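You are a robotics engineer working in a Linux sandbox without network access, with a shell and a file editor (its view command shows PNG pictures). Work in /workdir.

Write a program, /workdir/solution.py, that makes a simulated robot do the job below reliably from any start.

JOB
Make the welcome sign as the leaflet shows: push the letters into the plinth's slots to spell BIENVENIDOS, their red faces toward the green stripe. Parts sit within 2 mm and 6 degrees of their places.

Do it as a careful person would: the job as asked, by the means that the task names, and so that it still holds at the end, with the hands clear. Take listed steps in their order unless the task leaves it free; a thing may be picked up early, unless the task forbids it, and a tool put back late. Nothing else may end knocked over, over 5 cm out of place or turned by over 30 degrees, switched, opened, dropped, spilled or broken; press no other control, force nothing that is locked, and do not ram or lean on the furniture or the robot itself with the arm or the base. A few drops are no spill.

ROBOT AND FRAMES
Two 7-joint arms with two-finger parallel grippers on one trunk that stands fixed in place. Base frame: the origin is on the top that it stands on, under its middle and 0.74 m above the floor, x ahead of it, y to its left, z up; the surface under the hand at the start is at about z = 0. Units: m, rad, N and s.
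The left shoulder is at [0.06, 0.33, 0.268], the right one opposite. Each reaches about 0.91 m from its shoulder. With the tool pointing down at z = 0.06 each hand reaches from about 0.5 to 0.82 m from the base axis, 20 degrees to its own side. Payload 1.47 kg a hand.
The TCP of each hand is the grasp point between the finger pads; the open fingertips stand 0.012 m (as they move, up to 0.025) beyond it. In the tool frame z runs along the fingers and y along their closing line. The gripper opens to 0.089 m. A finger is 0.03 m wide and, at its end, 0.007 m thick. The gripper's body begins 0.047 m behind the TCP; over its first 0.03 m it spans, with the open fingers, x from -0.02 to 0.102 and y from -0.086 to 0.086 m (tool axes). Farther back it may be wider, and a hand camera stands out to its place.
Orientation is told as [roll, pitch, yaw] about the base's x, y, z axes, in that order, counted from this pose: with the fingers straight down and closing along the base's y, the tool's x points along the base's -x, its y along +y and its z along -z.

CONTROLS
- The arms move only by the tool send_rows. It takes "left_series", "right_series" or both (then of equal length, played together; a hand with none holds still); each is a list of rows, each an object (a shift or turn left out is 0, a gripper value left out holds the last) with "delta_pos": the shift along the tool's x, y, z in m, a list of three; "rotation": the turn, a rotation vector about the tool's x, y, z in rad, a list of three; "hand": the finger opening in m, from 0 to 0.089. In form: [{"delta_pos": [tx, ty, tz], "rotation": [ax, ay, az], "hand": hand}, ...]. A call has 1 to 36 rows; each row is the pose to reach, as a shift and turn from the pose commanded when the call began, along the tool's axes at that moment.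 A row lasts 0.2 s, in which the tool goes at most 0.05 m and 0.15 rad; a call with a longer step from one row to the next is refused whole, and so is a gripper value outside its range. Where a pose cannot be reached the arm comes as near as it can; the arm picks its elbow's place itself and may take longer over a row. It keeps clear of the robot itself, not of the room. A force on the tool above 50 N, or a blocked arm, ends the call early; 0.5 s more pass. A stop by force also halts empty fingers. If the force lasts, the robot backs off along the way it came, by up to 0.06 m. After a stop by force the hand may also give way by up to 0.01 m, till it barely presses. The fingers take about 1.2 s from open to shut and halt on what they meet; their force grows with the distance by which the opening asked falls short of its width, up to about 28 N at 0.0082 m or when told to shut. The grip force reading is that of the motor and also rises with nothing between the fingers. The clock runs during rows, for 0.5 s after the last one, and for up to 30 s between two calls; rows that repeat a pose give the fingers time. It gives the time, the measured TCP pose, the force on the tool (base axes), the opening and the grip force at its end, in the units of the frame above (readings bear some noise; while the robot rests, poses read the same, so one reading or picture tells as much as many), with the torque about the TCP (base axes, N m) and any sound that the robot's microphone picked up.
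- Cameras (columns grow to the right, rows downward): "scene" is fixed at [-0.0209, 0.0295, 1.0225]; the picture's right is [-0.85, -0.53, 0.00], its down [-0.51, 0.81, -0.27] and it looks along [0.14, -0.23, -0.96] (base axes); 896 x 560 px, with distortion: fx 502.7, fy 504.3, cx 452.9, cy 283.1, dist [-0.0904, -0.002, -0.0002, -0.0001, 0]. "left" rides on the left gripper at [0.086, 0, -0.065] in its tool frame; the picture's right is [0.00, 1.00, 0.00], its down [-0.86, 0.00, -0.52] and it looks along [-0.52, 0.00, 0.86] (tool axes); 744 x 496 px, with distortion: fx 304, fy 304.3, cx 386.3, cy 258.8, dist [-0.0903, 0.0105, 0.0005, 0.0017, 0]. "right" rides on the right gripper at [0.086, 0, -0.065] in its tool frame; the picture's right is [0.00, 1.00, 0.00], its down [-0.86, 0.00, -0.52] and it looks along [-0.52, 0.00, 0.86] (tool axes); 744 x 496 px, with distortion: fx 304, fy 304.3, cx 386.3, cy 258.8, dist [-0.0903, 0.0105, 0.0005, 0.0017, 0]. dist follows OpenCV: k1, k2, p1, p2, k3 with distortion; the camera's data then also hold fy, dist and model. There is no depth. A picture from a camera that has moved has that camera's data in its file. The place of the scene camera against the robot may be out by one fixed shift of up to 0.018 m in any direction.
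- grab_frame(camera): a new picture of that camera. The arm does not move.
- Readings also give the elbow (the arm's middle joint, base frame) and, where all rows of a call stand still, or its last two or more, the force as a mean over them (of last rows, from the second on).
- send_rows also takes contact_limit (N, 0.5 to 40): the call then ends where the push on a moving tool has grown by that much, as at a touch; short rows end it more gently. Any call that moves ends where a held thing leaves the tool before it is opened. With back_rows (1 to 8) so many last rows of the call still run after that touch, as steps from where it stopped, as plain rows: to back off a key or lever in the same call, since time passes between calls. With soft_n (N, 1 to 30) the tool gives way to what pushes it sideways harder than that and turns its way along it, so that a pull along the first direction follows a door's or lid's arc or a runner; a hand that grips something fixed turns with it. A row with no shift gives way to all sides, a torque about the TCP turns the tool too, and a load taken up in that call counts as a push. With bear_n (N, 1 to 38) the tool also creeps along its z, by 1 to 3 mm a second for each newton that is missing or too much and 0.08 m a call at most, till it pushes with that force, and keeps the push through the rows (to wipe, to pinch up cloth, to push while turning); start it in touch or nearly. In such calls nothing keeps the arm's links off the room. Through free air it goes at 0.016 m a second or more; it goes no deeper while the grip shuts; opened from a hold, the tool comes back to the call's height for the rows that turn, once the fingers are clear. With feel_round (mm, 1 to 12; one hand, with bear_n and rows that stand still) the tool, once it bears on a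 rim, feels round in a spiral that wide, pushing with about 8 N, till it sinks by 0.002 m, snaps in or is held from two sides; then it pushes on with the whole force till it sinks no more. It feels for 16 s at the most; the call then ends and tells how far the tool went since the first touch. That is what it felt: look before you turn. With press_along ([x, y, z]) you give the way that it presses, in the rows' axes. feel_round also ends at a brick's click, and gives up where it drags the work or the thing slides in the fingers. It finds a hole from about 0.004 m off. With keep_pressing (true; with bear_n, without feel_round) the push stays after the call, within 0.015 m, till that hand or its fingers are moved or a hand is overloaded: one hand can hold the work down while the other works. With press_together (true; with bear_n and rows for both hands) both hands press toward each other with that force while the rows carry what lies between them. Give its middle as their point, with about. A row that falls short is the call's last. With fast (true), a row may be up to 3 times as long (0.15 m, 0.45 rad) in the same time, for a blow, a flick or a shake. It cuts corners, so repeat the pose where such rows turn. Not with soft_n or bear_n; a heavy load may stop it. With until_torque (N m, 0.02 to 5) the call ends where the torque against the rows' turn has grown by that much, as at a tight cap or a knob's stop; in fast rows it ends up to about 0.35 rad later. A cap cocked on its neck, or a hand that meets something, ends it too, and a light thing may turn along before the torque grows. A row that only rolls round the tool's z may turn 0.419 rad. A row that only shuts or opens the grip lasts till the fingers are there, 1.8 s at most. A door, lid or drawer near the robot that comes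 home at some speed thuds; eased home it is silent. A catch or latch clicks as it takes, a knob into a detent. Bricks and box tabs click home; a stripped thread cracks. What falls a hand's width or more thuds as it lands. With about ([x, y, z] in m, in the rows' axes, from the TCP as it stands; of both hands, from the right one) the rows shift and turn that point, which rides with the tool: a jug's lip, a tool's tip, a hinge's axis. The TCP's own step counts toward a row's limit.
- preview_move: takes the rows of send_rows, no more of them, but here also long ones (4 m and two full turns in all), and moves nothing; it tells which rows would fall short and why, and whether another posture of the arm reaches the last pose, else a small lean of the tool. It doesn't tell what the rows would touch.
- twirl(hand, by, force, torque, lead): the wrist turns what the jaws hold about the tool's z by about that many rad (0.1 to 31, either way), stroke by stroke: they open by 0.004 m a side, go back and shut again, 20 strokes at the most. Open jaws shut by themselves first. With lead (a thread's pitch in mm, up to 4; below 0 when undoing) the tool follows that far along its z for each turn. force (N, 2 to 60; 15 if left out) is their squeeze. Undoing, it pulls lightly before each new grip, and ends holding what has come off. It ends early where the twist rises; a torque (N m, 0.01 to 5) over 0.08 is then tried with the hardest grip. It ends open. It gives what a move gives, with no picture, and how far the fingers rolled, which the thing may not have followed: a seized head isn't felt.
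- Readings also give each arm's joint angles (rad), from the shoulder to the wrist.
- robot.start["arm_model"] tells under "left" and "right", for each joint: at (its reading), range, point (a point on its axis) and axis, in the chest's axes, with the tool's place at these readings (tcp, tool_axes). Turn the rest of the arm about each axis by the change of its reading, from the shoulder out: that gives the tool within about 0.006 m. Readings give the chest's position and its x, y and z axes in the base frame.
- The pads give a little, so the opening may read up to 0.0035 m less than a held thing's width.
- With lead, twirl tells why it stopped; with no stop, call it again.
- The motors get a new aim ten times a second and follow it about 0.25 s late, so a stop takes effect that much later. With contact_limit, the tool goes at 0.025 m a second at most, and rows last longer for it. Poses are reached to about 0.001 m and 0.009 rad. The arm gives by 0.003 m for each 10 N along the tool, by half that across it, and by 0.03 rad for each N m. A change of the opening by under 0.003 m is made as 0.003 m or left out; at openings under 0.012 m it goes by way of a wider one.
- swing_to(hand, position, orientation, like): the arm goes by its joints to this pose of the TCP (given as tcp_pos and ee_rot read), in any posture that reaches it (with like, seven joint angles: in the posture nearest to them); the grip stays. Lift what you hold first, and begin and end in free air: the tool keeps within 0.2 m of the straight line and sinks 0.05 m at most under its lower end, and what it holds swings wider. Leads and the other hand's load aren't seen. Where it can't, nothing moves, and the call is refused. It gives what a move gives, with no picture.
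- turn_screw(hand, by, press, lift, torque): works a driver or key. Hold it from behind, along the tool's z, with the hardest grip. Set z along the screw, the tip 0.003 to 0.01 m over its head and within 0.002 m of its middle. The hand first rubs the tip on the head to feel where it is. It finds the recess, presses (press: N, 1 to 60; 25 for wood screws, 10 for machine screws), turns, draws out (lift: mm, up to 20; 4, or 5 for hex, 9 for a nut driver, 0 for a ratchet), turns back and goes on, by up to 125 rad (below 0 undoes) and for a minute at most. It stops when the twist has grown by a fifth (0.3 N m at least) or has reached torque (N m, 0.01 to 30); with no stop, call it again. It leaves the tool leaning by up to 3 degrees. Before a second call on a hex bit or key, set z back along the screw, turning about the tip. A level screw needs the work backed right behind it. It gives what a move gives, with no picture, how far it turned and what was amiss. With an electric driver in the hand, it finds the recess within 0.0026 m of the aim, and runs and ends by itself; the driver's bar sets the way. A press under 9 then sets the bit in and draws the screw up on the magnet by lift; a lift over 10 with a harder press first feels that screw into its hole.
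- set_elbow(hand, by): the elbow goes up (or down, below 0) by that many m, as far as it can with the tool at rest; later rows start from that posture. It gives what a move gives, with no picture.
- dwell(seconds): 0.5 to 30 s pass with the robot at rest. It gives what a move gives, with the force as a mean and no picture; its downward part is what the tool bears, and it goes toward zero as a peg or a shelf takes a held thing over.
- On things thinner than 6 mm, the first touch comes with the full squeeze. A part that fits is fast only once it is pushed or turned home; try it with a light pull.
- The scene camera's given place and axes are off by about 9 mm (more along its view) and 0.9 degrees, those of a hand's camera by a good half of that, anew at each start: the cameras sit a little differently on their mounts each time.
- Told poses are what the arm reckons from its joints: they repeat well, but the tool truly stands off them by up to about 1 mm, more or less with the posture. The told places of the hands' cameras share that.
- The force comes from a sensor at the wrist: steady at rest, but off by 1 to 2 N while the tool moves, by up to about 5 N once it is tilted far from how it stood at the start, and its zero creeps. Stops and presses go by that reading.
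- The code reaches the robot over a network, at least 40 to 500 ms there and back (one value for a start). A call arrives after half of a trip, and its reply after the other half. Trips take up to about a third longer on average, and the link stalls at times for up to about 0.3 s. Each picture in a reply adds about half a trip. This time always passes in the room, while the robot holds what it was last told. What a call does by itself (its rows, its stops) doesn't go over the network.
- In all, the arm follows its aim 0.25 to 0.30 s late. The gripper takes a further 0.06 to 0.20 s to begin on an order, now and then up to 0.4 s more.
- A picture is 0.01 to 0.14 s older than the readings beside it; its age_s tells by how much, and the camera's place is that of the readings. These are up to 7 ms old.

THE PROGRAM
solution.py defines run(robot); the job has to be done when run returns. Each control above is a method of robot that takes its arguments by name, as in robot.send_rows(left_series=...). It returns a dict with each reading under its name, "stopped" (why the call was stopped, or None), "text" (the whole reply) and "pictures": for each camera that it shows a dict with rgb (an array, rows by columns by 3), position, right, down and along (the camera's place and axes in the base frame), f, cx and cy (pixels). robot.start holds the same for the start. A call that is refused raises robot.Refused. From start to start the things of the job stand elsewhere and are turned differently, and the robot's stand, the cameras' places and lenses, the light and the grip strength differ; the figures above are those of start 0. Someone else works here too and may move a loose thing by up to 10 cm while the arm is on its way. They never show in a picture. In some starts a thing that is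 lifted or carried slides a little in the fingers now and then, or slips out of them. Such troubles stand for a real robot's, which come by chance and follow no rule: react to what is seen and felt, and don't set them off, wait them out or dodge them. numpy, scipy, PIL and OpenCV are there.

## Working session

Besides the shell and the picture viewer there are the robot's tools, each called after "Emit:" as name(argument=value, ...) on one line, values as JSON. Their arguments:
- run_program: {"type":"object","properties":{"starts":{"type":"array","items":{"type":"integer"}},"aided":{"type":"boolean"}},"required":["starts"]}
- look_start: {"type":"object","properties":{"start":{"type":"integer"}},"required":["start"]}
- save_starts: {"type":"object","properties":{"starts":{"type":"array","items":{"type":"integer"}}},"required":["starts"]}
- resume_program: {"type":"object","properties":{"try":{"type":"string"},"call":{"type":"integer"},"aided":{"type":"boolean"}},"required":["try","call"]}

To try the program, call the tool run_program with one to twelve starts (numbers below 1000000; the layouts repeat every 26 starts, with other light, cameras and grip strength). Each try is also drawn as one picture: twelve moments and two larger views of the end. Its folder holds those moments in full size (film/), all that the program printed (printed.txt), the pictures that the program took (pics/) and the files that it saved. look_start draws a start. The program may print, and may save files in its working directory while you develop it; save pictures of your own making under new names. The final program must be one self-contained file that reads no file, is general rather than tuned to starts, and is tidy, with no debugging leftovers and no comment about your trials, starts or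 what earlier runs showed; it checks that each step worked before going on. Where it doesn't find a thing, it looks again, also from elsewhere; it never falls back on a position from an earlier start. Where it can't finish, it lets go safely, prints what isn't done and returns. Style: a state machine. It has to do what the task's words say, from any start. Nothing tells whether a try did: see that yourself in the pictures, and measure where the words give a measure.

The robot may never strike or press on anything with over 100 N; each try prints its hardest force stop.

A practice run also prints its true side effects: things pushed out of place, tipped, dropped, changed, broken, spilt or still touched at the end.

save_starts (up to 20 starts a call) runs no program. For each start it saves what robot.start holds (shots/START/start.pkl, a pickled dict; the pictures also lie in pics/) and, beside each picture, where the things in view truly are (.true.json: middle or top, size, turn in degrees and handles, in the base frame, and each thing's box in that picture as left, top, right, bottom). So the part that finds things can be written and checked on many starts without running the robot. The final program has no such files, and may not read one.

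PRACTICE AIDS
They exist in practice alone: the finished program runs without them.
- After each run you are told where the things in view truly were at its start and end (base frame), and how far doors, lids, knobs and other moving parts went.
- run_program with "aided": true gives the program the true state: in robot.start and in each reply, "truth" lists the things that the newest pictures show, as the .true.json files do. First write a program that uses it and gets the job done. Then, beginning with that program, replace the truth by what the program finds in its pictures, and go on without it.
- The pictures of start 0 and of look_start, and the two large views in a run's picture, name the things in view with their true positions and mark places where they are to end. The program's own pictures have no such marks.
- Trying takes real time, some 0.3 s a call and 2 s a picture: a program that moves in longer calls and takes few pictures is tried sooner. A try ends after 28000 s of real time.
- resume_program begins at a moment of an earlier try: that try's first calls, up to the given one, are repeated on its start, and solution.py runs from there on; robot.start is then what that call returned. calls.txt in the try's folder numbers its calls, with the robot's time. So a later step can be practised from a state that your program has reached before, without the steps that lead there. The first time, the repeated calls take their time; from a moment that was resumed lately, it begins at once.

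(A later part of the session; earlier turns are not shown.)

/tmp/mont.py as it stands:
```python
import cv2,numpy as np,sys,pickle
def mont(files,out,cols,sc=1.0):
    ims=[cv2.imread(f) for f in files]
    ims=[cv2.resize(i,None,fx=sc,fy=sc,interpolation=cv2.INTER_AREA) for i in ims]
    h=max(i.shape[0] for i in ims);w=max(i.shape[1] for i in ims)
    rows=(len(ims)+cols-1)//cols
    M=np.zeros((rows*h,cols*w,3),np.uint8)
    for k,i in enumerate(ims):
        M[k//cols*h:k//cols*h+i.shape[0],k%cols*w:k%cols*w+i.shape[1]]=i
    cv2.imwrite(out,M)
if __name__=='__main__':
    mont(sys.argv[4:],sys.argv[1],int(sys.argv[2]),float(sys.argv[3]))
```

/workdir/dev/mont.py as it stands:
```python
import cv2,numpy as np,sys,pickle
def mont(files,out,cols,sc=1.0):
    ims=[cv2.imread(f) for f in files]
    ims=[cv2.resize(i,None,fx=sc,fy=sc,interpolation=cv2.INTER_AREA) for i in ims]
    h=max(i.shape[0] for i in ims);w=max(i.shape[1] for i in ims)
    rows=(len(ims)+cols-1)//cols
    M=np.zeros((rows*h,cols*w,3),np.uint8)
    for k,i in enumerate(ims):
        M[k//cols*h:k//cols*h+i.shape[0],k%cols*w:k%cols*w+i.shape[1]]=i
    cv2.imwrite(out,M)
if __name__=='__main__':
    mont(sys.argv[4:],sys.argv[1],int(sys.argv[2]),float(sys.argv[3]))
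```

View /workdir/dev/m1.png

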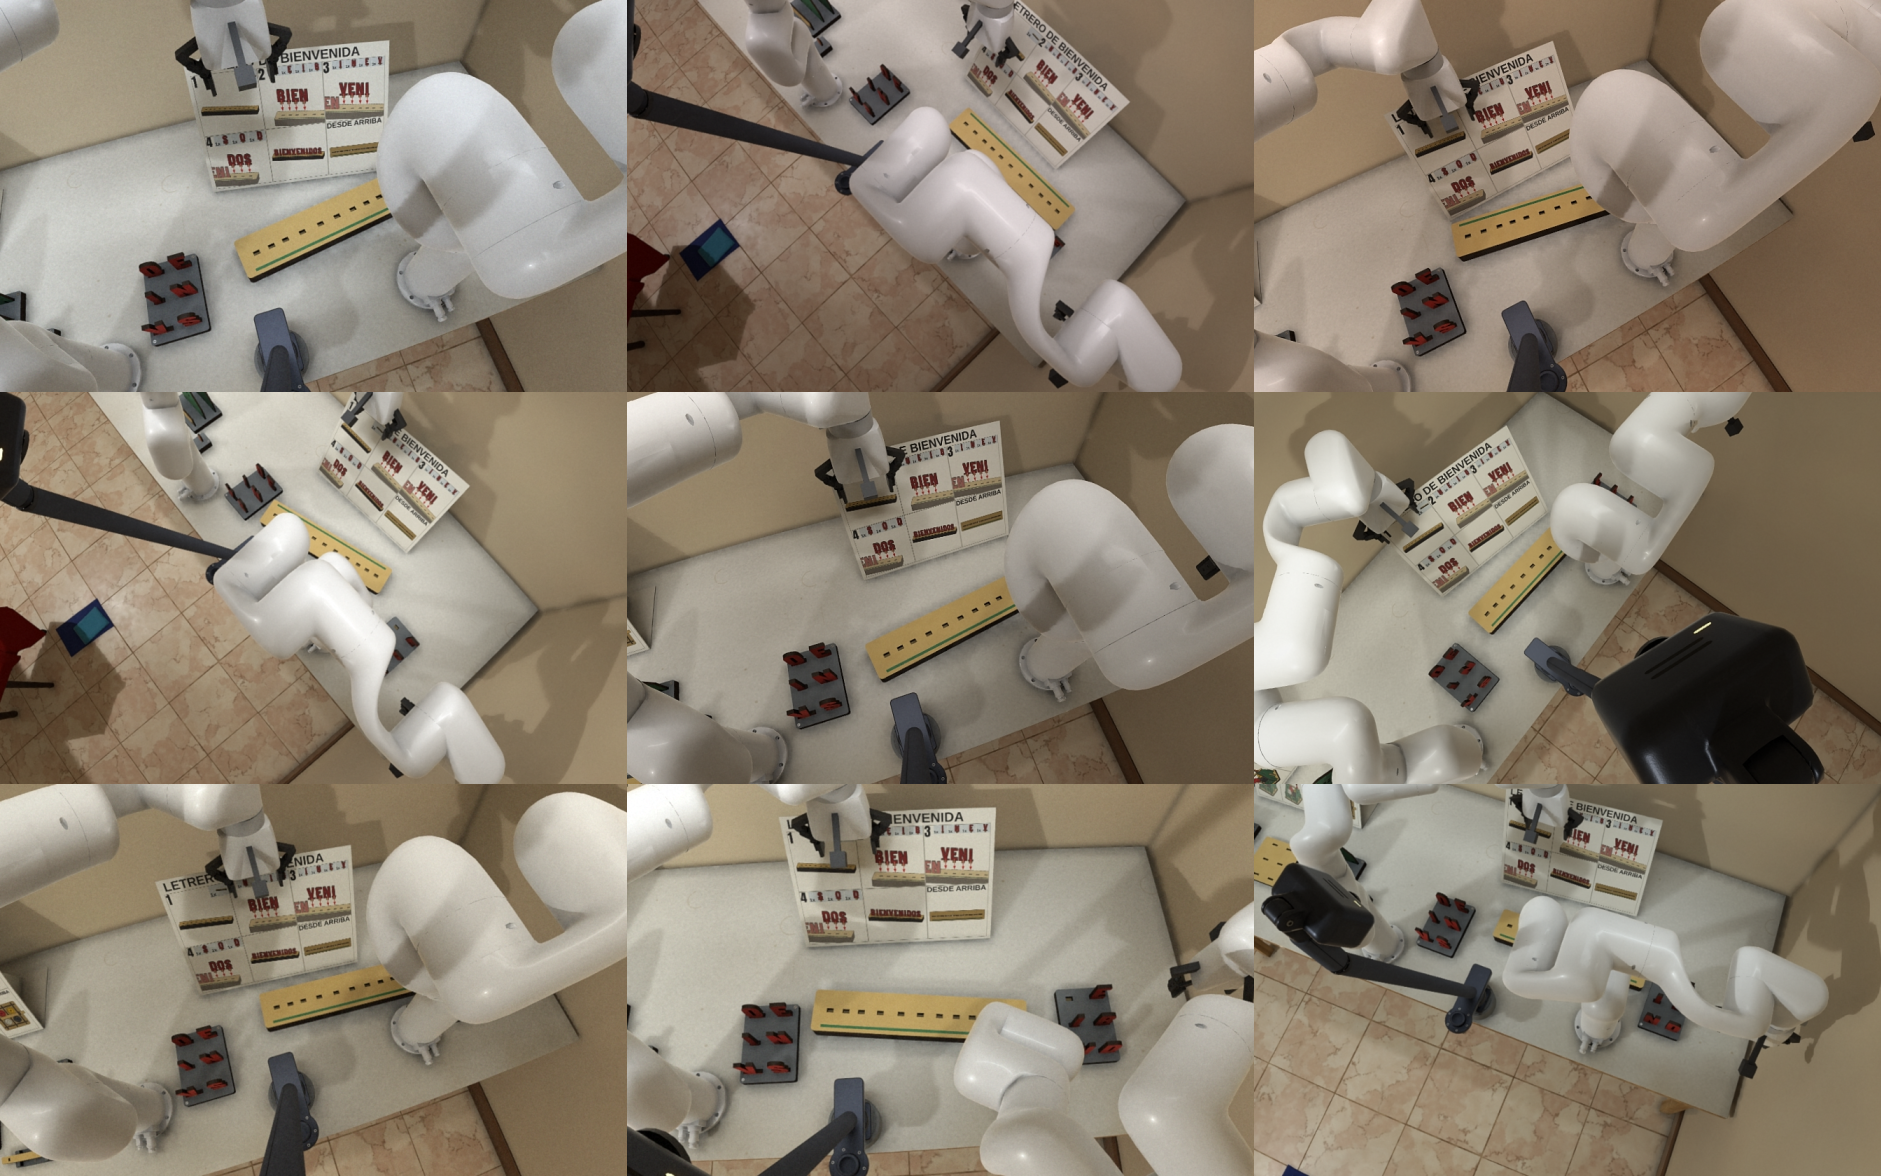

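View /workdir/dev/m2.png

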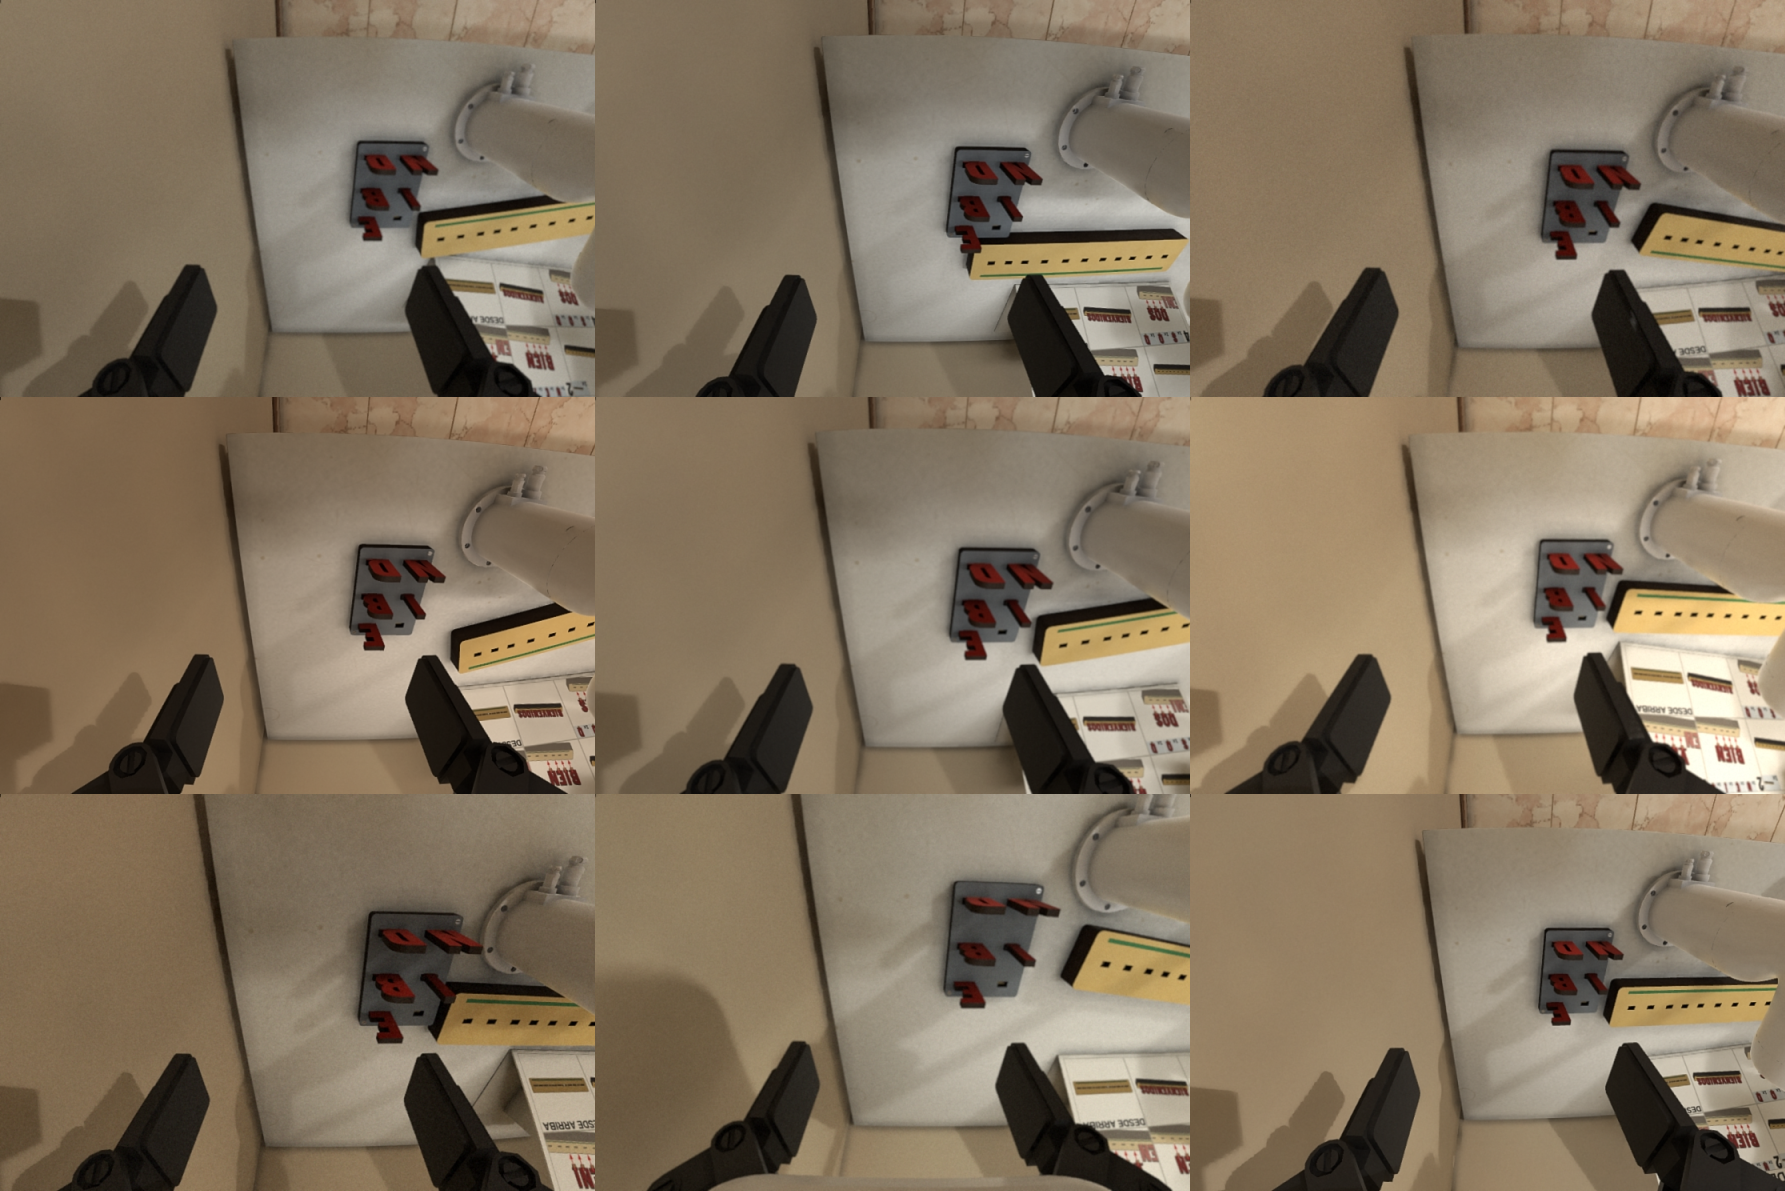

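View /workdir/dev/m3.png

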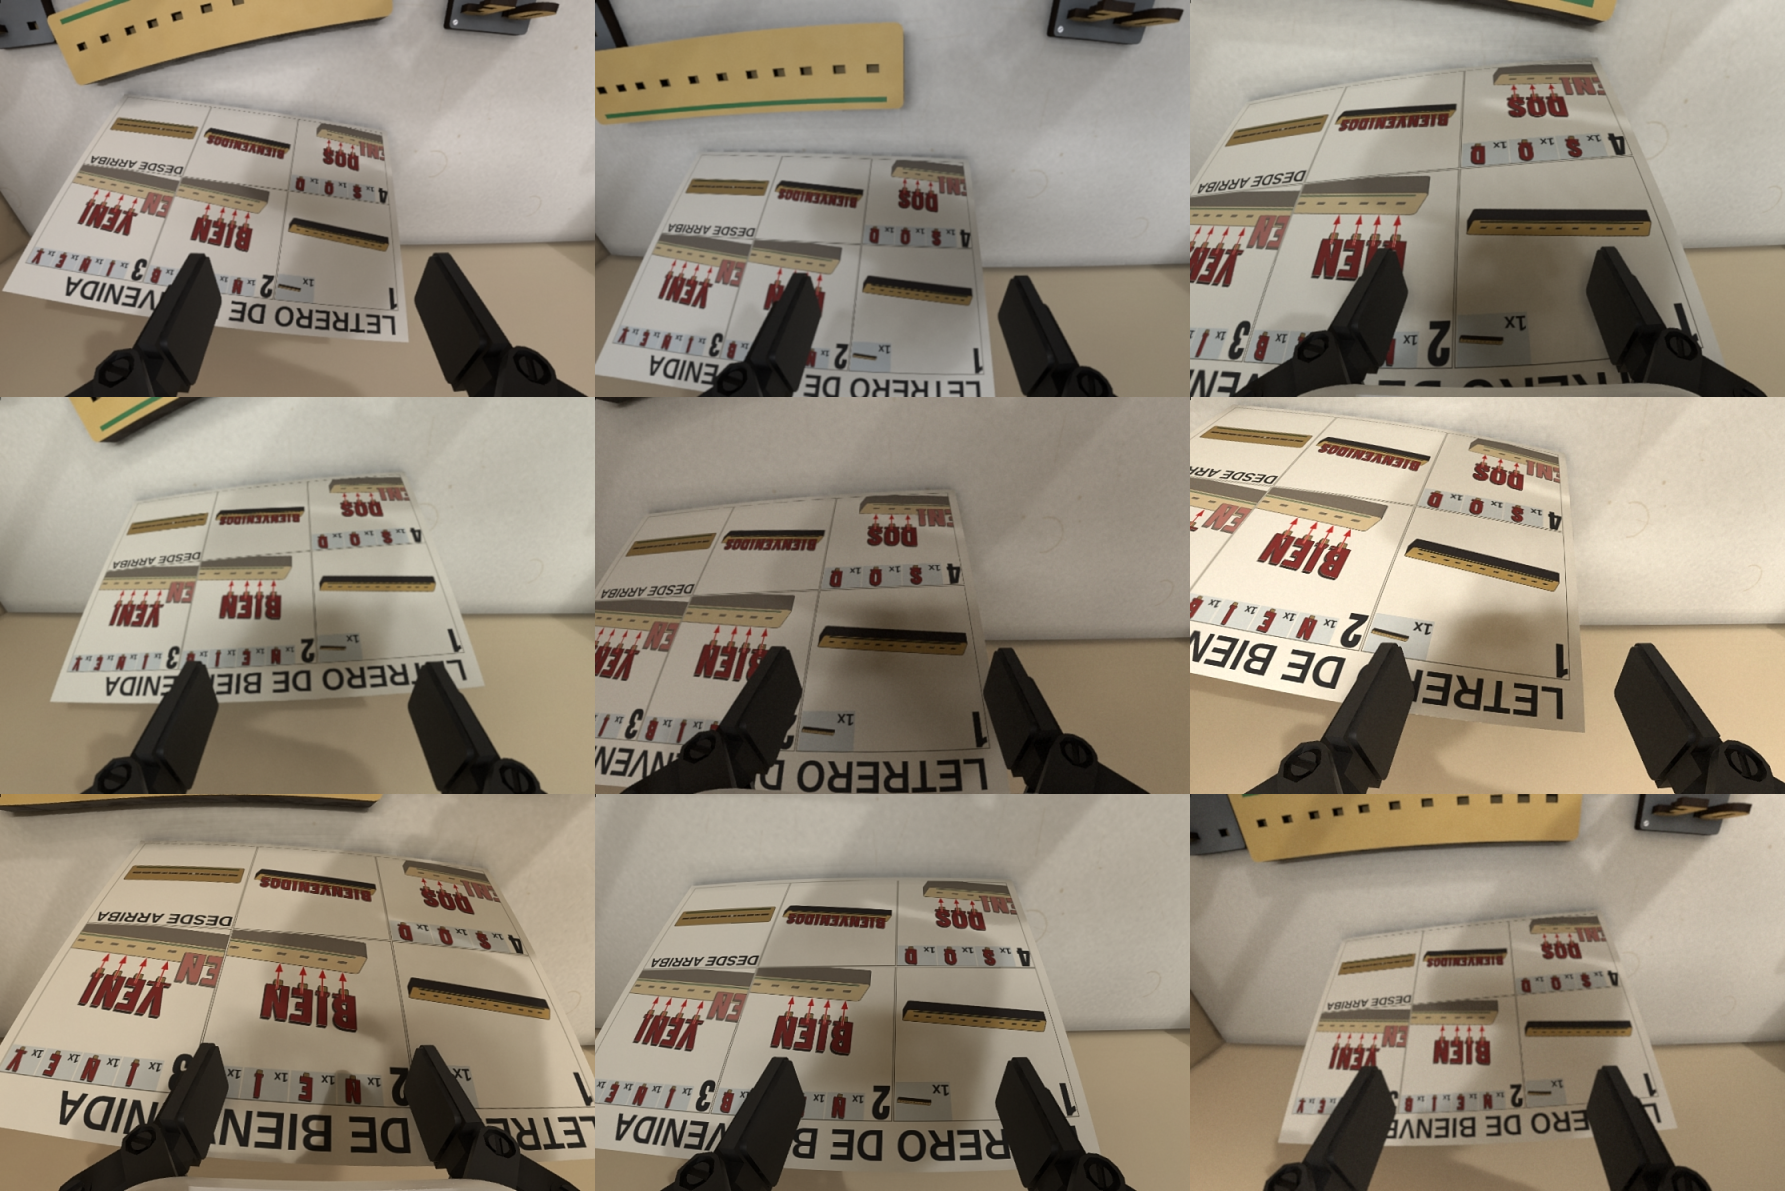

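```bash
cd /workdir; cat > solution.py <<'E'
import numpy as np, os, sys, time
from scipy.spatial.transform import Rotation as Rot
R0=np.diag([-1.,1.,-1.])
def rot(rpy): return Rot.from_euler('xyz',rpy).as_matrix()@R0
def row(p0,Ra,p,Rb):
    return {"delta_pos":(Ra.T@(np.array(p)-p0)).tolist(),"rotation":Rot.from_matrix(Ra.T@Rb).as_rotvec().tolist()}
def run(robot):
    print(os.getcwd(), os.listdir('.'), os.path.exists('/workdir/dev'), os.cpu_count())
    print([a for a in dir(robot) if not a.startswith('_')])
    s=robot.start
    print(list(s.keys()))
    for hand in ('right','left'):
        p0=np.array(s[hand+'_tcp_pos']);Ra=rot(s[hand+'_ee_rot'])
        for (x,y) in [(0.235,-0.52),(0.175,-0.52),(0.115,-0.52),(0.175,-0.46),(0.115,-0.46),(0.2,-0.33),(0.22,-0.2),(0.22,0.0),(0.235,0.15),(0.115,0.15),(0.115,0.21),(0.235,0.21)]:
            for yaw in (90,-90):
                Rb=rot([0,0,np.radians(yaw)])
                rows=[row(p0,Ra,[x,y,0.25],Rb),row(p0,Ra,[x,y,0.15],Rb),row(p0,Ra,[x,y,0.08],Rb)]
                try:
                    r=robot.preview_move(**{hand+'_series':rows})
                    print(hand,x,y,yaw,'->',r['text'], [k for k in r if k not in ('text','stopped')])
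                except robot.Refused as e: print(hand,x,y,yaw,'REF',e)
E
```

```text
(no output)
```

Emit:
run_program(starts=[0], aided=true)

```text
start 0: the program ran to its end; ended at 5 s after 48 calls; force stops 0; side effects: none; picture: runs/004_start0/film.png
truly, at the start (base frame, m): sign plinth middle [0.244, -0.181, 0.019], turned -106.0 degrees; red letter b middle [0.175, -0.52, 0.043], turned -90.0 degrees; red letter i middle [0.175, 0.21, 0.043], turned -90.0 degrees; red letter e middle [0.235, 0.15, 0.043], turned -90.0 degrees; red letter n middle [0.115, -0.46, 0.043], turned -90.0 degrees; red letter v middle [0.115, 0.21, 0.043], turned -90.0 degrees; red letter e middle [0.235, -0.52, 0.043], turned -90.0 degrees; red letter n middle [0.175, 0.15, 0.043], turned -90.0 degrees; red letter i middle [0.175, -0.46, 0.043], turned -90.0 degrees; red letter d middle [0.115, -0.52, 0.043], turned -90.0 degrees; red letter o middle [0.235, 0.21, 0.043], turned -90.0 degrees; red letter s middle [0.115, 0.15, 0.043], turned -90.0 degrees; leaflet middle [0.504, -0.119, 0.133], turned -97.0 degrees
truly, at the end (base frame, m): sign plinth middle [0.244, -0.181, 0.019], turned -106.0 degrees; red letter b middle [0.175, -0.52, 0.043], turned -90.0 degrees; red letter i middle [0.175, 0.21, 0.043], turned -90.0 degrees; red letter e middle [0.235, 0.15, 0.043], turned -90.0 degrees; red letter n middle [0.115, -0.46, 0.043], turned -90.0 degrees; red letter v middle [0.115, 0.21, 0.043], turned -90.0 degrees; red letter e middle [0.235, -0.52, 0.043], turned -90.0 degrees; red letter n middle [0.175, 0.15, 0.043], turned -90.0 degrees; red letter i middle [0.175, -0.46, 0.043], turned -90.0 degrees; red letter d middle [0.115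, -0.52, 0.043], turned -90.0 degrees; red letter o middle [0.235, 0.21, 0.043], turned -90.0 degrees; red letter s middle [0.115, 0.15, 0.043], turned -90.0 degrees; leaflet middle [0.504, -0.119, 0.133], turned -97.0 degrees
and would fall short: row 1, 2, 3 (row 1: the arm would meet the other arm; short by 0.091 m and 0.436 rad; no clear posture reaches the last pose from here; it does with the tool turned by [-0.367, 0.367, 0.0] rad about the base axes) ['left hand would fall short', 'truth', 'pictures']
left 0.2 -0.33 -90 -> left hand would fall short: row 1, 2, 3 (row 1: the arm would meet the other arm; short by 0.112 m and 0.541 rad; no clear posture reaches the last pose from here; it does with the tool turned by [-0.367, 0.367, 0.0] rad about the base axes) ['left hand would fall short', 'truth', 'pictures']
left 0.22 -0.2 90 -> left hand would fall short: row 1 (row 1: the arm would meet the other arm; short by 0.009 m and 0.07 rad; another posture of the arm reaches the last pose) ['left hand would fall short', 'truth', 'pictures']
left 0.22 -0.2 -90 -> left hand would fall short: row 1, 2 (row 1: the arm would meet the other arm; short by 0.028 m and 0.192 rad; another posture of the arm reaches the last pose) ['left hand would fall short', 'truth', 'pictures']
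left 0.22 0.0 90 -> every row is in reach ['every row is in reach', 'truth', 'pictures']
left 0.22 0.0 -90 -> every row is in reach ['every row is in reach', 'truth', 'pictures']
left 0.235 0.15 90 -> every row is in reach ['every row is in reach', 'truth', 'pictures']
left 0.235 0.15 -90 -> every row is in reach ['every row is in reach', 'truth', 'pictures']
left 0.115 0.15 90 -> every row is in reach ['every row is in reach', 'truth', 'pictures']
left 0.115 0.15 -90 -> every row is in reach ['every row is in reach', 'truth', 'pictures']
left 0.115 0.21 90 -> left hand would fall short: row 3 (row 3: joint 2, 4 at its end (1 is at the shoulder); short by 0.029 m and 0.0 rad; another posture of the arm reaches the last pose) ['left hand would fall short', 'truth', 'pictures']
left 0.115 0.21 -90 -> left hand would fall short: row 2, 3 (row 2: the arm would meet the robot's body; short by 0.1 m and 0.0 rad; no clear posture reaches the last pose from here; it does with the tool turned by [0.0, 0.524, 0.0] rad about the base axes) ['left hand would fall short', 'truth', 'pictures']
left 0.235 0.21 90 -> every row is in reach ['every row is in reach', 'truth', 'pictures']
left 0.235 0.21 -90 -> left hand would fall short: row 3 (row 3: joint 2, 7 at its end (1 is at the shoulder); short by 0.021 m and 0.0 rad; another posture of the arm reaches the last pose) ['left hand would fall short', 'truth', 'pictures']
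```

```bash
cd /workdir; ls -R runs/004_start0; cut -c1-300 runs/004_start0/printed.txt | sed "s/\['.*//" | head -50; head -c 600 runs/004_start0/calls.txt
```

```text
runs/004_start0:
calls.txt
film
film.png
pics
printed.txt
solution.py

runs/004_start0/film:
00_0s.png
01_0s.png
02_0s.png
03_0s.png
04_0s.png
05_0s.png
06_5s.png
07_5s.png
08_5s.png
09_5s.png
10_5s.png
11_5s.png

runs/004_start0/pics:
000_left.json
000_left.png
000_right.json
000_right.png
000_scene.json
000_scene.png
/workdir/runs/004_start0 


right 0.235 -0.52 90 -> every row is in reach 
right 0.235 -0.52 -90 -> right hand would fall short: row 3 (row 3: the arm would meet the robot's body; short by 0.012 m and 0.0 rad; another posture of the arm reaches the last pose) 
right 0.175 -0.52 90 -> every row is in reach 
right 0.175 -0.52 -90 -> right hand would fall short: row 3 (row 3: the arm would meet the robot's body; short by 0.032 m and 0.0 rad; another posture of the arm reaches the last pose) 
right 0.115 -0.52 90 -> every row is in reach 
right 0.115 -0.52 -90 -> right hand would fall short: row 3 (row 3: the arm would meet the robot's body; short by 0.012 m and 0.0 rad; another posture of the arm reaches the last pose) 
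right 0.175 -0.46 90 -> every row is in reach 
right 0.175 -0.46 -90 -> right hand would fall short: row 2, 3 (row 2: the arm would meet the robot's body; short by 0.1 m and 0.0 rad; another posture of the arm reaches the last pose) 
right 0.115 -0.46 90 -> right hand would fall short: row 3 (row 3: joint 2, 4 at its end (1 is at the shoulder); short by 0.018 m and 0.0 rad; another posture of the arm reaches the last pose) 
right 0.115 -0.46 -90 -> right hand would fall short: row 1, 2, 3 (row 1: the arm would meet the robot's body; short by 0.006 m and 0.052 rad; no clear posture reaches the last pose from here; it does with the tool turned by [0.192, 0.192, 0.0] rad about the base axes) 
right 0.2 -0.33 90 -> right hand would fall short: row 2, 3 (row 2: the arm would meet the robot's body; short by 0.1 m and 0.0 rad; no clear posture reaches the last pose from here; it does with the tool turned by [-0.367, 0.367, 0.0] rad about the base axes) 
right 0.2 -0.33 -90 -> right hand would fall short: row 1, 2, 3 (row 1: the arm would meet the robot's body; short by 0.077 m and 0.349 rad; no clear posture reaches the last pose from here; it does with the tool turned by [0.0, 0.524, 0.0] rad about the base axes) 
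right 0.22 -0.2 90 -> right hand would fall short: row 1, 2, 3 (row 1: the arm would meet the robot's body; short by 0.238 m and 0.82 rad; another posture of the arm reaches the last pose) 
right 0.22 -0.2 -90 -> right hand would fall short: row 1, 2, 3 (row 1: the arm would meet the robot's body; short by 0.217 m and 0.75 rad; another posture of the arm reaches the last pose) 
right 0.22 0.0 90 -> right hand would fall short: row 1, 2, 3 (row 1: the arm would meet the robot's body; short by 0.447 m and 1.082 rad; another posture of the arm reaches the last pose) 
right 0.22 0.0 -90 -> right hand would fall short: row 1, 2, 3 (row 1: the arm would meet the robot's body; short by 0.399 m and 0.96 rad; another posture of the arm reaches the last pose) 
right 0.235 0.15 90 -> right hand would fall short: row 1, 2, 3 (row 1: the arm would meet the robot's body; short by 0.597 m and 1.187 rad; another posture of the arm reaches the last pose) 
right 0.235 0.15 -90 -> right hand would fall short: row 1, 2, 3 (row 1: the arm would meet the robot's body; short by 0.547 m and 1.082 rad; another posture of the arm reaches the last pose) 
right 0.115 0.15 90 -> right hand would fall short: row 1, 2, 3 (row 1: the arm would meet the robot's body; short by 0.597 m and 1.204 rad; another posture of the arm reaches the last pose) 
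right 0.115 0.15 -90 -> right hand would fall short: row 1, 2, 3 (row 1: the arm would meet the robot's body; short by 0.585 m and 1.187 rad; another posture of the arm reaches the last pose) 
right 0.115 0.21 90 -> right hand would fall short: row 1, 2, 3 (row 1: the arm would meet the robot's body; short by 0.657 m and 1.239 rad; another posture of the arm reaches the last pose) 
right 0.115 0.21 -90 -> right hand would fall short: row 1, 2, 3 (row 1: the arm would meet the robot's body; short by 0.645 m and 1.204 rad; no clear posture reaches the last pose from here; it does with the tool turned by [0.0, 0.524, 0.0] rad about the base axes) 
right 0.235 0.21 90 -> right hand would fall short: row 1, 2, 3 (row 1: the arm would meet the robot's body; short by 0.657 m and 1.204 rad; another posture of the arm reaches the last pose) 
right 0.235 0.21 -90 -> right hand would fall short: row 1, 2, 3 (row 1: the arm would meet the robot's body; short by 0.614 m and 1.134 rad; another posture of the arm reaches the last pose) 
left 0.235 -0.52 90 -> left hand would fall short: row 1, 2, 3 (row 1: the arm is stretched; short by 0.25 m and 0.82 rad; no clear posture reaches the last pose from here) 
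left 0.235 -0.52 -90 -> left hand would fall short: row 1, 2, 3 (row 1: the arm is stretched; short by 0.25 m and 0.82 rad; no clear posture reaches the last pose from here) 
left 0.175 -0.52 90 -> left hand would fall short: row 1, 2, 3 (row 1: the arm is stretched; short by 0.245 m and 0.768 rad; no clear posture reaches the last pose from here) 
left 0.175 -0.52 -90 -> left hand would fall short: row 1, 2, 3 (row 1: the arm is stretched; short by 0.246 m and 0.768 rad; no clear posture reaches the last pose from here) 
left 0.115 -0.52 90 -> left hand would fall short: row 1, 2, 3 (row 1: the arm would meet the other arm; short by 0.258 m and 0.768 rad; no clear posture reaches the last pose from here) 
left 0.115 -0.52 -90 -> left hand would fall short: row 1, 2, 3 (row 1: the arm would meet the other arm; short by 0.265 m and 0.785 rad; no clear posture reaches the last pose from here) 
left 0.175 -0.46 90 -> left hand would fall short: row 1, 2, 3 (row 1: the arm would meet the other arm; short by 0.176 m and 0.628 rad; no clear posture reaches the last pose from here) 
left 0.175 -0.46 -90 -> left hand would fall short: row 1, 2, 3 (row 1: the arm is stretched; short by 0.171 m and 0.611 rad; no clear posture reaches the last pose from here) 
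left 0.115 -0.46 90 -> left hand would fall short: row 1, 2, 3 (row 1: the arm would meet the other arm; short by 0.221 m and 0.733 rad; no clear posture reaches the last pose from here) 
left 0.115 -0.46 -90 -> left hand would fall short: row 1, 2, 3 (row 1: the arm would meet the other arm; short by 0.233 m and 0.768 rad; no clear posture reaches the last pose from here) 
left 0.2 -0.33 90 -> left hand would fall short: row 1, 2, 3 (row 1: the arm would meet the other arm; short by 0.091 m and 0.436 rad; no clear posture reaches the last pose from here; it does with the tool turned by [-0.367, 0.367, 0.0] rad about the base axes) 
left 0.2 -0.33 -90 -> left hand would fall short: row 1, 2, 3 (row 1: the arm would meet the other arm; short by 0.112 m and 0.541 rad; no clear posture reaches the last pose from here; it does with the tool turned by [-0.367, 0.367, 0.0] rad about the base axes) 
left 0.22 -0.2 90 -> left hand would fall short: row 1 (row 1: the arm would meet the other arm; short by 0.009 m and 0.07 rad; another posture of the arm reaches the last pose) 
left 0.22 -0.2 -90 -> left hand would fall short: row 1, 2 (row 1: the arm would meet the other arm; short by 0.028 m and 0.192 rad; another posture of the arm reaches the last pose) 
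left 0.22 0.0 90 -> every row is in reach 
left 0.22 0.0 -90 -> every row is in reach 
left 0.235 0.15 90 -> every row is in reach 
left 0.235 0.15 -90 -> every row is in reach 
left 0.115 0.15 90 -> every row is in reach 
left 0.115 0.15 -90 -> every row is in reach 
left 0.115 0.21 90 -> left hand would fall short: row 3 (row 3: joint 2, 4 at its end (1 is at the shoulder); short by 0.029 m and 0.0 rad; another posture of the arm reaches the last pose) 
left 0.115 0.21 -90 -> left hand would fall short: row 2, 3 (row 2: the arm would meet the robot's body; short by 0.1 m and 0.0 rad; no clear posture reaches the last pose from here; it does with the tool turned by [0.0, 0.524, 0.0] rad about the base axes) 
left 0.235 0.21 90 -> every row is in reach 
1 0.1 s preview_move
2 0.2 s preview_move
3 0.3 s preview_move
4 0.4 s preview_move
5 0.5 s preview_move
6 0.6 s preview_move
7 0.7 s preview_move
8 0.8 s preview_move
9 0.9 s preview_move
10 0.9 s preview_move
11 1.0 s preview_move
12 1.1 s preview_move
13 1.3 s preview_move
14 1.4 s preview_move
15 1.4 s preview_move
16 1.5 s preview_move
17 1.6 s preview_move
18 1.7 s preview_move
19 1.8 s preview_move
20 1.9 s preview_move
21 2.0 s preview_move
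22 2.1 s preview_move
23 2.2 s preview_move
24 2.3 s preview_move
25 2.4 s preview_move
26 2.5 s preview_move
27 2.6 s preview_move
28 2.7 s previe
```

```bash
cd /workdir; cat > dev/kin.py <<'E'
import numpy as np, pickle, cv2
from scipy.spatial.transform import Rotation as Rot
R0=np.diag([-1.,1.,-1.])
def rot(rpy): return Rot.from_euler('xyz',rpy).as_matrix()@R0
def T(p=(0,0,0),rx=0.0):
    M=np.eye(4);M[:3,3]=p;c,s=np.cos(rx),np.sin(rx);M[1:3,1:3]=[[c,-s],[s,c]];return M
def Rz(a):
    M=np.eye(4);c,s=np.cos(a),np.sin(a);M[:2,:2]=[[c,-s],[s,c]];return M
h=np.pi/2
LINKS=[T((0,0,0.268)),T(rx=-h),T((0,-0.293,0),h),T((0.0525,0,0),h),T((0.0775,-0.3425,0),h),T(rx=h),T((0.076,0.097,0),-h)]
SG={'left':np.array([-1,1,-1,-1,-1,1,-1.]),'right':np.array([1,1,1,-1,1,1,1.])}
OFF={'left':np.array([0,0,0,np.pi,0,0,0]),'right':np.array([0,0,0,np.pi,0,0,0])}
BASE={'left':(0.06,0.33,0),'right':(0.06,-0.33,0)}
def frames(hand,q):
    th=SG[hand]*np.array(q)+OFF[hand]
    M=T(BASE[hand]);F=[M]
    for L,t in zip(LINKS,th):
        M=M@L@Rz(t);F.append(M)
    F.append(M@T((0,0,0.15)))
    return F
def project(pic,P):
    P=np.atleast_2d(P)-pic['position']
    x=P@pic['right'];y=P@pic['down'];z=P@pic['along']
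    x=x/z;y=y/z;r2=x*x+y*y
    k1,k2,p1,p2,k3=pic['dist']
    d=1+k1*r2+k2*r2**2+k3*r2**3
    xd=x*d+2*p1*x*y+p2*(r2+2*x*x);yd=y*d+p1*(r2+2*y*y)+2*p2*x*y
    return np.stack([pic['f']*xd+pic['cx'],pic['fy']*yd+pic['cy']],-1),z
if __name__=='__main__':
  for s in (0,19,4):
    d=pickle.load(open(f'shots/{s}/start.pkl','rb'))
    for hand in('left','right'):
        m=d['arm_model'][hand]
        F=frames(hand,m['at'])
        print(hand,F[-1][:3,3].round(4),d[hand+'_tcp_pos'], Rot.from_matrix(F[-1][:3,:3].T@rot(d[hand+'_ee_rot'])).as_rotvec().round(3))
        print(np.abs(np.array([f[:3,3]-[0,0,0.268] for f in F[1:8]])-np.array(m['point'])).max(1).round(4))
E
python3 dev/kin.py
```

```text
left [ 0.3842 -0.0734  0.329 ] [0.3841, -0.0734, 0.3291] [-0.    -0.     0.001]
[0. 0. 0. 0. 0. 0. 0.]
right [ 0.0661 -0.6236  0.3308] [0.0659, -0.6237, 0.331] [ 0.  0. -0.]
[0.     0.     0.0001 0.     0.0001 0.0001 0.0001]
left [ 0.4627 -0.0222  0.2763] [0.4627, -0.0221, 0.2767] [-0.    -0.001  0.   ]
[0.     0.     0.     0.0001 0.     0.     0.0001]
right [ 0.1526 -0.6087  0.2756] [0.1527, -0.6086, 0.2758] [ 0. -0.  0.]
[0.     0.     0.     0.     0.0001 0.0001 0.0001]
left [ 0.4622 -0.0238  0.3376] [0.462, -0.0239, 0.3378] [ 0.    -0.     0.001]
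[0.     0.     0.0001 0.     0.0001 0.0001 0.0001]
right [ 0.0663 -0.6237  0.3027] [0.0665, -0.6238, 0.3029] [ 0.    -0.     0.001]
[0.     0.     0.0001 0.0001 0.     0.     0.    ]
```

```bash
cd /workdir; cat > dev/base.py <<'E'
import numpy as np, os, sys, time, pickle
from scipy.spatial.transform import Rotation as Rot
R0=np.diag([-1.,1.,-1.])
def rot(rpy): return Rot.from_euler('xyz',rpy).as_matrix()@R0
def rotd(*rpy): return rot(np.radians(rpy))
def rpy(R): return Rot.from_matrix(R@R0).as_euler('xyz').tolist()
class X:
    def __init__(s,robot):
        s.r=robot;s.last=robot.start;s.log=[]
    def pose(s,h): return np.array(s.last[h+'_tcp_pos']),rot(s.last[h+'_ee_rot'])
    def show(s,h,r,tag=''):
        print(tag,r['clock'],h,r[h+'_tcp_pos'],r[h+'_ee_rot'],'F',r[h+'_force'],'M',r[h+'_moment'],'gap',r[h+'_finger_gap'],r[h+'_finger_force'],'q',r[h+'_joint angles'],'stop',r['stopped'],'pics',list(r.get('pictures',{})), [l for l in r['text'].split('\n') if not l.startswith(('left_','right_','clock','chest','head','pictures','truth'))])
    def move(s,h,p=None,R=None,grip=None,step=0.04,tag='',hold=0,**kw):
        p0,Ra=s.pose(h)
        p=p0 if p is None else np.array(p,float);R=Ra if R is None else R
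        d=Ra.T@(p-p0);w=Rot.from_matrix(Ra.T@R).as_rotvec()
        n=int(max(1,np.ceil(np.linalg.norm(d)/step),np.ceil(np.linalg.norm(w)/0.13)))
        rows=[{'delta_pos':(d*k/n).tolist(),'rotation':(w*k/n).tolist()} for k in list(range(1,n+1))+[n]*hold]
        if grip is not None:
            for x in rows:x['hand']=grip
        return s.rows(h,rows,tag,**kw)
    def rows(s,h,rows,tag='',**kw):
        r=s.r.send_rows(**{h+'_series':rows},**kw);s.last=r;s.show(h,r,tag);return r
    def grip(s,h,g,tag='grip'): return s.rows(h,[{'hand':g}],tag)
    def swing(s,h,p,R,like=None,tag='swing'):
        kw={} if like is None else {'like':[float(x) for x in like]}
        try: r=s.r.swing_to(hand=h,position=[float(x) for x in p],orientation=rpy(R),**kw)
        except s.r.Refused as e:
            print(tag,'REFUSED',e);return None
        s.last=r;s.show(h,r,tag);return r
    def pic(s,c,tag=''):
        r=s.r.grab_frame(camera=c)
        d=dict(tag=tag,cam=c,pic=r['pictures'][c],last={k:v for k,v in s.last.items() if k not in('pictures',)},reply={k:v for k,v in r.items() if k!='pictures'})
        s.log.append(d);print('pic',len(s.log)-1,c,tag);return d
    def save(s): pickle.dump(s.log,open('log.pkl','wb'))
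E
cat dev/base.py > solution.py; cat >> solution.py <<'E'
def run(robot):
    x=X(robot);h='left'
    x.move(h,[0.35,0.1,0.33],rotd(0,0,0))
    x.move(h,[0.26,0.18,0.2],rotd(0,0,0))
    d=x.pic(h,'rack');print(d['reply'])
    x.move(h,[0.22,0.14,0.13],rotd(0,0,0));x.pic(h,'rack low')
    x.move(h,[0.24,0.0,0.2],rotd(0,0,0));x.pic(h,'plinth end')
    x.move(h,[0.26,0.0,0.08],rotd(0,0,0));x.pic(h,'plinth end low')
    x.move(h,[0.24,-0.1,0.2],rotd(0,0,90));x.pic(h,'plinth 90')
    x.move(h,[0.235,0.15,0.2],rotd(0,0,90),grip=0.03);x.pic(h,'above e');x.pic('scene')
    x.move(h,[0.235,0.15,0.12],rotd(0,0,90));x.pic(h,'above e low')
    x.move(h,[0.235,0.15,0.12],rotd(0,0,90))
    x.move(h,[0.235,0.15,0.075],rotd(0,0,90),contact_limit=5);x.pic(h,'at e')
    x.grip(h,0.0);x.pic(h,'gripped')
    x.rows(h,[{'delta_pos':[0,0,-0.003]}]);x.rows(h,[{'delta_pos':[0,0,-0.003]}]);x.rows(h,[{'delta_pos':[0,0,-0.005]}])
    x.move(h,[0.235,0.15,0.2],rotd(0,0,90));x.pic(h,'lifted');x.pic('scene')
    x.save()
E
```

```text
(no output)
```

Emit:
run_program(starts=[9], aided=true)

```text
start 9: the program ran to its end; ended at 27 s after 27 calls; force stops 0; side effects: sg is still touched; picture: runs/005_start9/film.png
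truly, at the start (base frame, m): sign plinth middle [0.226, -0.156, 0.019], turned -89.0 degrees; red letter b middle [0.175, -0.52, 0.043], turned -90.0 degrees; red letter i middle [0.175, 0.21, 0.043], turned -90.0 degrees; red letter e middle [0.235, 0.15, 0.043], turned -90.0 degrees; red letter n middle [0.115, -0.46, 0.043], turned -90.0 degrees; red letter v middle [0.115, 0.21, 0.043], turned -90.0 degrees; red letter e middle [0.235, -0.52, 0.043], turned -90.0 degrees; red letter n middle [0.175, 0.15, 0.043], turned -90.0 degrees; red letter i middle [0.175, -0.46, 0.043], turned -90.0 degrees; red letter d middle [0.115, -0.52, 0.043], turned -90.0 degrees; red letter o middle [0.235, 0.21, 0.043], turned -90.0 degrees; red letter s middle [0.115, 0.15, 0.043], turned -90.0 degrees; leaflet middle [0.497, -0.144, 0.133], turned -94.0 degrees
truly, at the end (base frame, m): sign plinth middle [0.226, -0.156, 0.019], turned -89.0 degrees; red letter b middle [0.175, -0.52, 0.043], turned -90.0 degrees; red letter i middle [0.175, 0.21, 0.043], turned -90.0 degrees; red letter e middle [0.235, 0.15, 0.168], turned -90.0 degrees; red letter n middle [0.115, -0.46, 0.043], turned -90.0 degrees; red letter v middle [0.115, 0.21, 0.043], turned -90.0 degrees; red letter e middle [0.235, -0.52, 0.043], turned -90.0 degrees; red letter n middle [0.175, 0.15, 0.043], turned -90.0 degrees; red letter i middle [0.175, -0.46, 0.043], turned -90.0 degrees; red letter d middle [0.115, -0.52, 0.043], turned -90.0 degrees; red letter o middle [0.235, 0.21, 0.043], turned -90.0 degrees; red letter s middle [0.115, 0.15, 0.043], turned -90.0 degrees; orange key middle [0.113, 0.455, 0.031], turned -90.0 degrees; leaflet middle [0.497, -0.144, 0.133], turned -94.0 degrees
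left joints allow a turn about the tool's z of: [2.618, -3.316]"]
pic 4 left plinth 90
 15.5 left [0.2337, 0.1508, 0.1995] [0.004, 0.009, 1.569] F [0.4, 0.1, 0.3] M [-0.02, 0.06, 0.02] gap 0.0299 0.0 q [0.614, -0.805, 0.161, 2.772, 0.136, 1.168, -0.899] stop None pics [] ["left joints allow a turn about the tool's z of: [3.491, -4.712]"]
pic 5 left above e
pic 6 scene 
 16.9 left [0.2359, 0.1505, 0.1202] [0.003, -0.007, 1.578] F [-0.2, 0.6, -0.1] M [-0.08, -0.02, 0.0] gap 0.0299 0.0 q [0.618, -0.644, 0.202, 2.923, 0.155, 0.866, -0.887] stop None pics [] ["left joints allow a turn about the tool's z of: [3.142, -4.712]"]
pic 7 left above e low
 18.1 left [0.2357, 0.1493, 0.1205] [0.0, -0.003, 1.569] F [0.0, 0.4, 0.3] M [-0.07, -0.01, 0.01] gap 0.0299 0.1 q [0.623, -0.648, 0.202, 2.923, 0.157, 0.864, -0.89] stop None pics [] ["left joints allow a turn about the tool's z of: [3.142, -4.712]"]
 20.6 left [0.2339, 0.1506, 0.0749] [-0.002, 0.005, 1.569] F [0.1, 0.1, 0.4] M [-0.02, 0.02, 0.01] gap 0.0299 0.0 q [0.63, -0.504, 0.216, 2.998, 0.178, 0.639, -0.895] stop None pics [] ["left joints allow a turn about the tool's z of: [3.142, -4.363]"]
pic 8 left at e
grip 22.2 left [0.2341, 0.1505, 0.075] [-0.003, 0.005, 1.569] F [0.6, 0.1, 0.3] M [-0.01, -0.02, 0.01] gap 0.0092 23.6 q [0.63, -0.504, 0.216, 3.0, 0.178, 0.639, -0.895] stop None pics [] ["left joints allow a turn about the tool's z of: [3.142, -4.363]"]
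pic 9 left gripped
 23.2 left [0.235, 0.1504, 0.0779] [-0.003, 0.005, 1.569] F [-0.1, 0.0, 0.0] M [0.01, -0.02, 0.0] gap 0.0092 24.0 q [0.628, -0.513, 0.215, 2.993, 0.176, 0.653, -0.897] stop None pics [] ["left joints allow a turn about the tool's z of: [3.142, -4.363]"]
 24.1 left [0.2344, 0.1508, 0.0803] [-0.002, 0.005, 1.569] F [0.1, 0.0, -0.2] M [0.01, 0.01, 0.01] gap 0.0092 24.0 q [0.63, -0.525, 0.213, 2.991, 0.175, 0.667, -0.897] stop None pics [] ["left joints allow a turn about the tool's z of: [3.142, -4.538]"]
 24.9 left [0.2337, 0.1498, 0.0862] [-0.003, 0.005, 1.569] F [0.0, 0.3, 0.0] M [-0.04, -0.01, -0.01] gap 0.0092 23.8 q [0.632, -0.55, 0.213, 2.986, 0.175, 0.696, -0.894] stop None pics [] ["left joints allow a turn about the tool's z of: [3.142, -4.538]"]
 26.2 left [0.2354, 0.1505, 0.1995] [-0.002, -0.002, 1.569] F [0.2, 0.0, -0.1] M [-0.01, 0.03, 0.0] gap 0.0092 23.9 q [0.618, -0.792, 0.162, 2.765, 0.122, 1.168, -0.888] stop None pics [] ["left joints allow a turn about the tool's z of: [3.491, -4.712]"]
pic 10 left lifted
pic 11 scene
```

```bash
cd /workdir; ls runs/005_start9 runs/005_start9/pics; head -12 runs/005_start9/printed.txt | cut -c1-1500; python3 dev/mont.py dev/m1.png 2 1.0 runs/005_start9/pics/00[1-4]*_left.png
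```

```text
runs/005_start9:
calls.txt
film
film.png
log.pkl
pics
printed.txt
solution.py

runs/005_start9/pics:
000_left.json
000_left.png
000_right.json
000_right.png
000_scene.json
000_scene.png
003_left.json
003_left.png
006_left.json
006_left.png
008_left.json
008_left.png
010_left.json
010_left.png
013_left.json
013_left.png
015_left.json
015_left.png
016_scene.json
016_scene.png
018_left.json
018_left.png
021_left.json
021_left.png
024_left.json
024_left.png
029_left.json
029_left.png
030_scene.json
030_scene.png
 2.6 left [0.3503, 0.0988, 0.3313] [0.0, 0.0, 0.0] F [0.1, 0.1, 0.3] M [-0.02, 0.01, 0.0] gap 0.0888 0.1 q [0.529, -0.368, 0.117, 2.108, 0.042, 1.4, -2.51] stop None pics [] ["left joints allow a turn about the tool's z of: [0.524, -6.283]"]
 4.3 left [0.26, 0.1807, 0.1989] [-0.002, -0.001, 0.0] F [0.0, 0.2, 0.4] M [-0.02, -0.01, 0.0] gap 0.0888 0.1 q [0.559, -0.796, 0.073, 2.773, 0.058, 1.161, -2.553] stop None pics [] ["left joints allow a turn about the tool's z of: [1.745, -5.585]"]
pic 0 left rack
{'stopped': None, 'text': 'taken', 'taken': '', 'truth': [{'name': 'sign plinth', 'centre': [0.226, -0.156, 0.019], 'size': [0.445, 0.09, 0.038], 'yaw': -89.0, 'tilt': 0, 'foot_top_z': [0.0, 0.038]}, {'name': 'red letter b', 'centre': [0.175, -0.52, 0.043], 'size': [0.035, 0.009, 0.073], 'yaw': -90.0, 'tilt': 0, 'foot_top_z': [0.007, 0.08]}, {'name': 'red letter i', 'centre': [0.175, 0.21, 0.043], 'size': [0.022, 0.009, 0.073], 'yaw': -90.0, 'tilt': 0, 'foot_top_z': [0.007, 0.08]}, {'name': 'red letter e', 'centre': [0.235, 0.15, 0.043], 'size': [0.032, 0.009, 0.073], 'yaw': -90.0, 'tilt': 0, 'foot_top_z': [0.007, 0.08]}, {'name': 'red letter n', 'centre': [0.115, -0.46, 0.043], 'size': [0.037, 0.009, 0.073], 'yaw': -90.0, 'tilt': 0, 'foot_top_z': [0.007,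 0.08]}, {'name': 'red letter v', 'centre': [0.115, 0.21, 0.043], 'size': [0.039, 0.009, 0.073], 'yaw': -90.0, 'tilt': 0, 'foot_top_z': [0.007, 0.08]}, {'name': 'red letter e', 'centre': [0.235, -0.52, 0.043], 'size': [0.032, 0.009, 0.073], 'yaw': -90.0, 'tilt': 0, 'foot_top_z': [0.007, 0.08]}, {'name': 'red letter n', 'centre': [0.175, 0.15, 0.043], 'size': [0.037, 0.009, 0.073], 'yaw': -90.0, 'tilt': 0, 'foot_top_z': [0.007, 0.08]}, {'name': 'red letter i', 'centre': [0.175, -0.46, 0.043], 'size': [0.022, 0.009, 0.073], 'yaw': -90.0, 'tilt': 0, 'foot_top_z': [0.007, 0.08]}, {'name': 'red letter d', 'centre': [0.115, -0.52, 0.043], 'size': [0.034, 0.009, 0.073], 'yaw': -90.0, 'tilt': 0, 'foot_top_z': [0.007, 0.08]}, {'name':
 6.5 left [0.2199, 0.1406, 0.1303] [0.0, 0.0, 0.0] F [0.0, 0.1, 0.0] M [-0.02, 0.0, 0.0] gap 0.0888 0.1 q [0.679, -0.7, 0.211, 2.922, 0.171, 0.915, -2.405] stop None pics [] ["left joints allow a turn about the tool's z of: [1.745, -6.283]"]
pic 1 left rack low
 8.2 left [0.2404, -0.0005, 0.1997] [0.004, 0.0, 0.0] F [-0.1, 0.2, -0.1] M [-0.04, -0.03, 0.0] gap 0.0888 0.0 q [0.689, -0.297, 0.36, 2.41, 0.12, 1.016, -2.169] stop None pics [] ["left joints allow a turn about the tool's z of: [0.873, -5.934]"]
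pic 2 left plinth end
 9.8 left [0.2592, 0.0003, 0.0798] [0.002, 0.002, 0.0] F [-0.3, -0.2, 0.5] M [0.02, -0.05, 0.0] gap 0.0888 0.1 q [0.654, -0.014, 0.374, 2.539, 0.009, 0.616, -2.121] stop None pics [] ["left joints allow a turn about the tool's z of: [0.873, -5.061]"]
pic 3 left plinth end low
 13.3 left [0.2403, -0.1, 0.2003] [-0.005, 0.003, 1.569] F [0.2, 0.1, 0.1] M [-0.02, 0.0, 0.0] gap 0.0888 0.1 q [0.7, 0.016, 0.478, 2.108, -0.012, 1.012, -0.389] stop None pics [] ["left joints allow a turn about the tool's z of: [2.618, -3.316]"]
pic 4 left plinth 90
```

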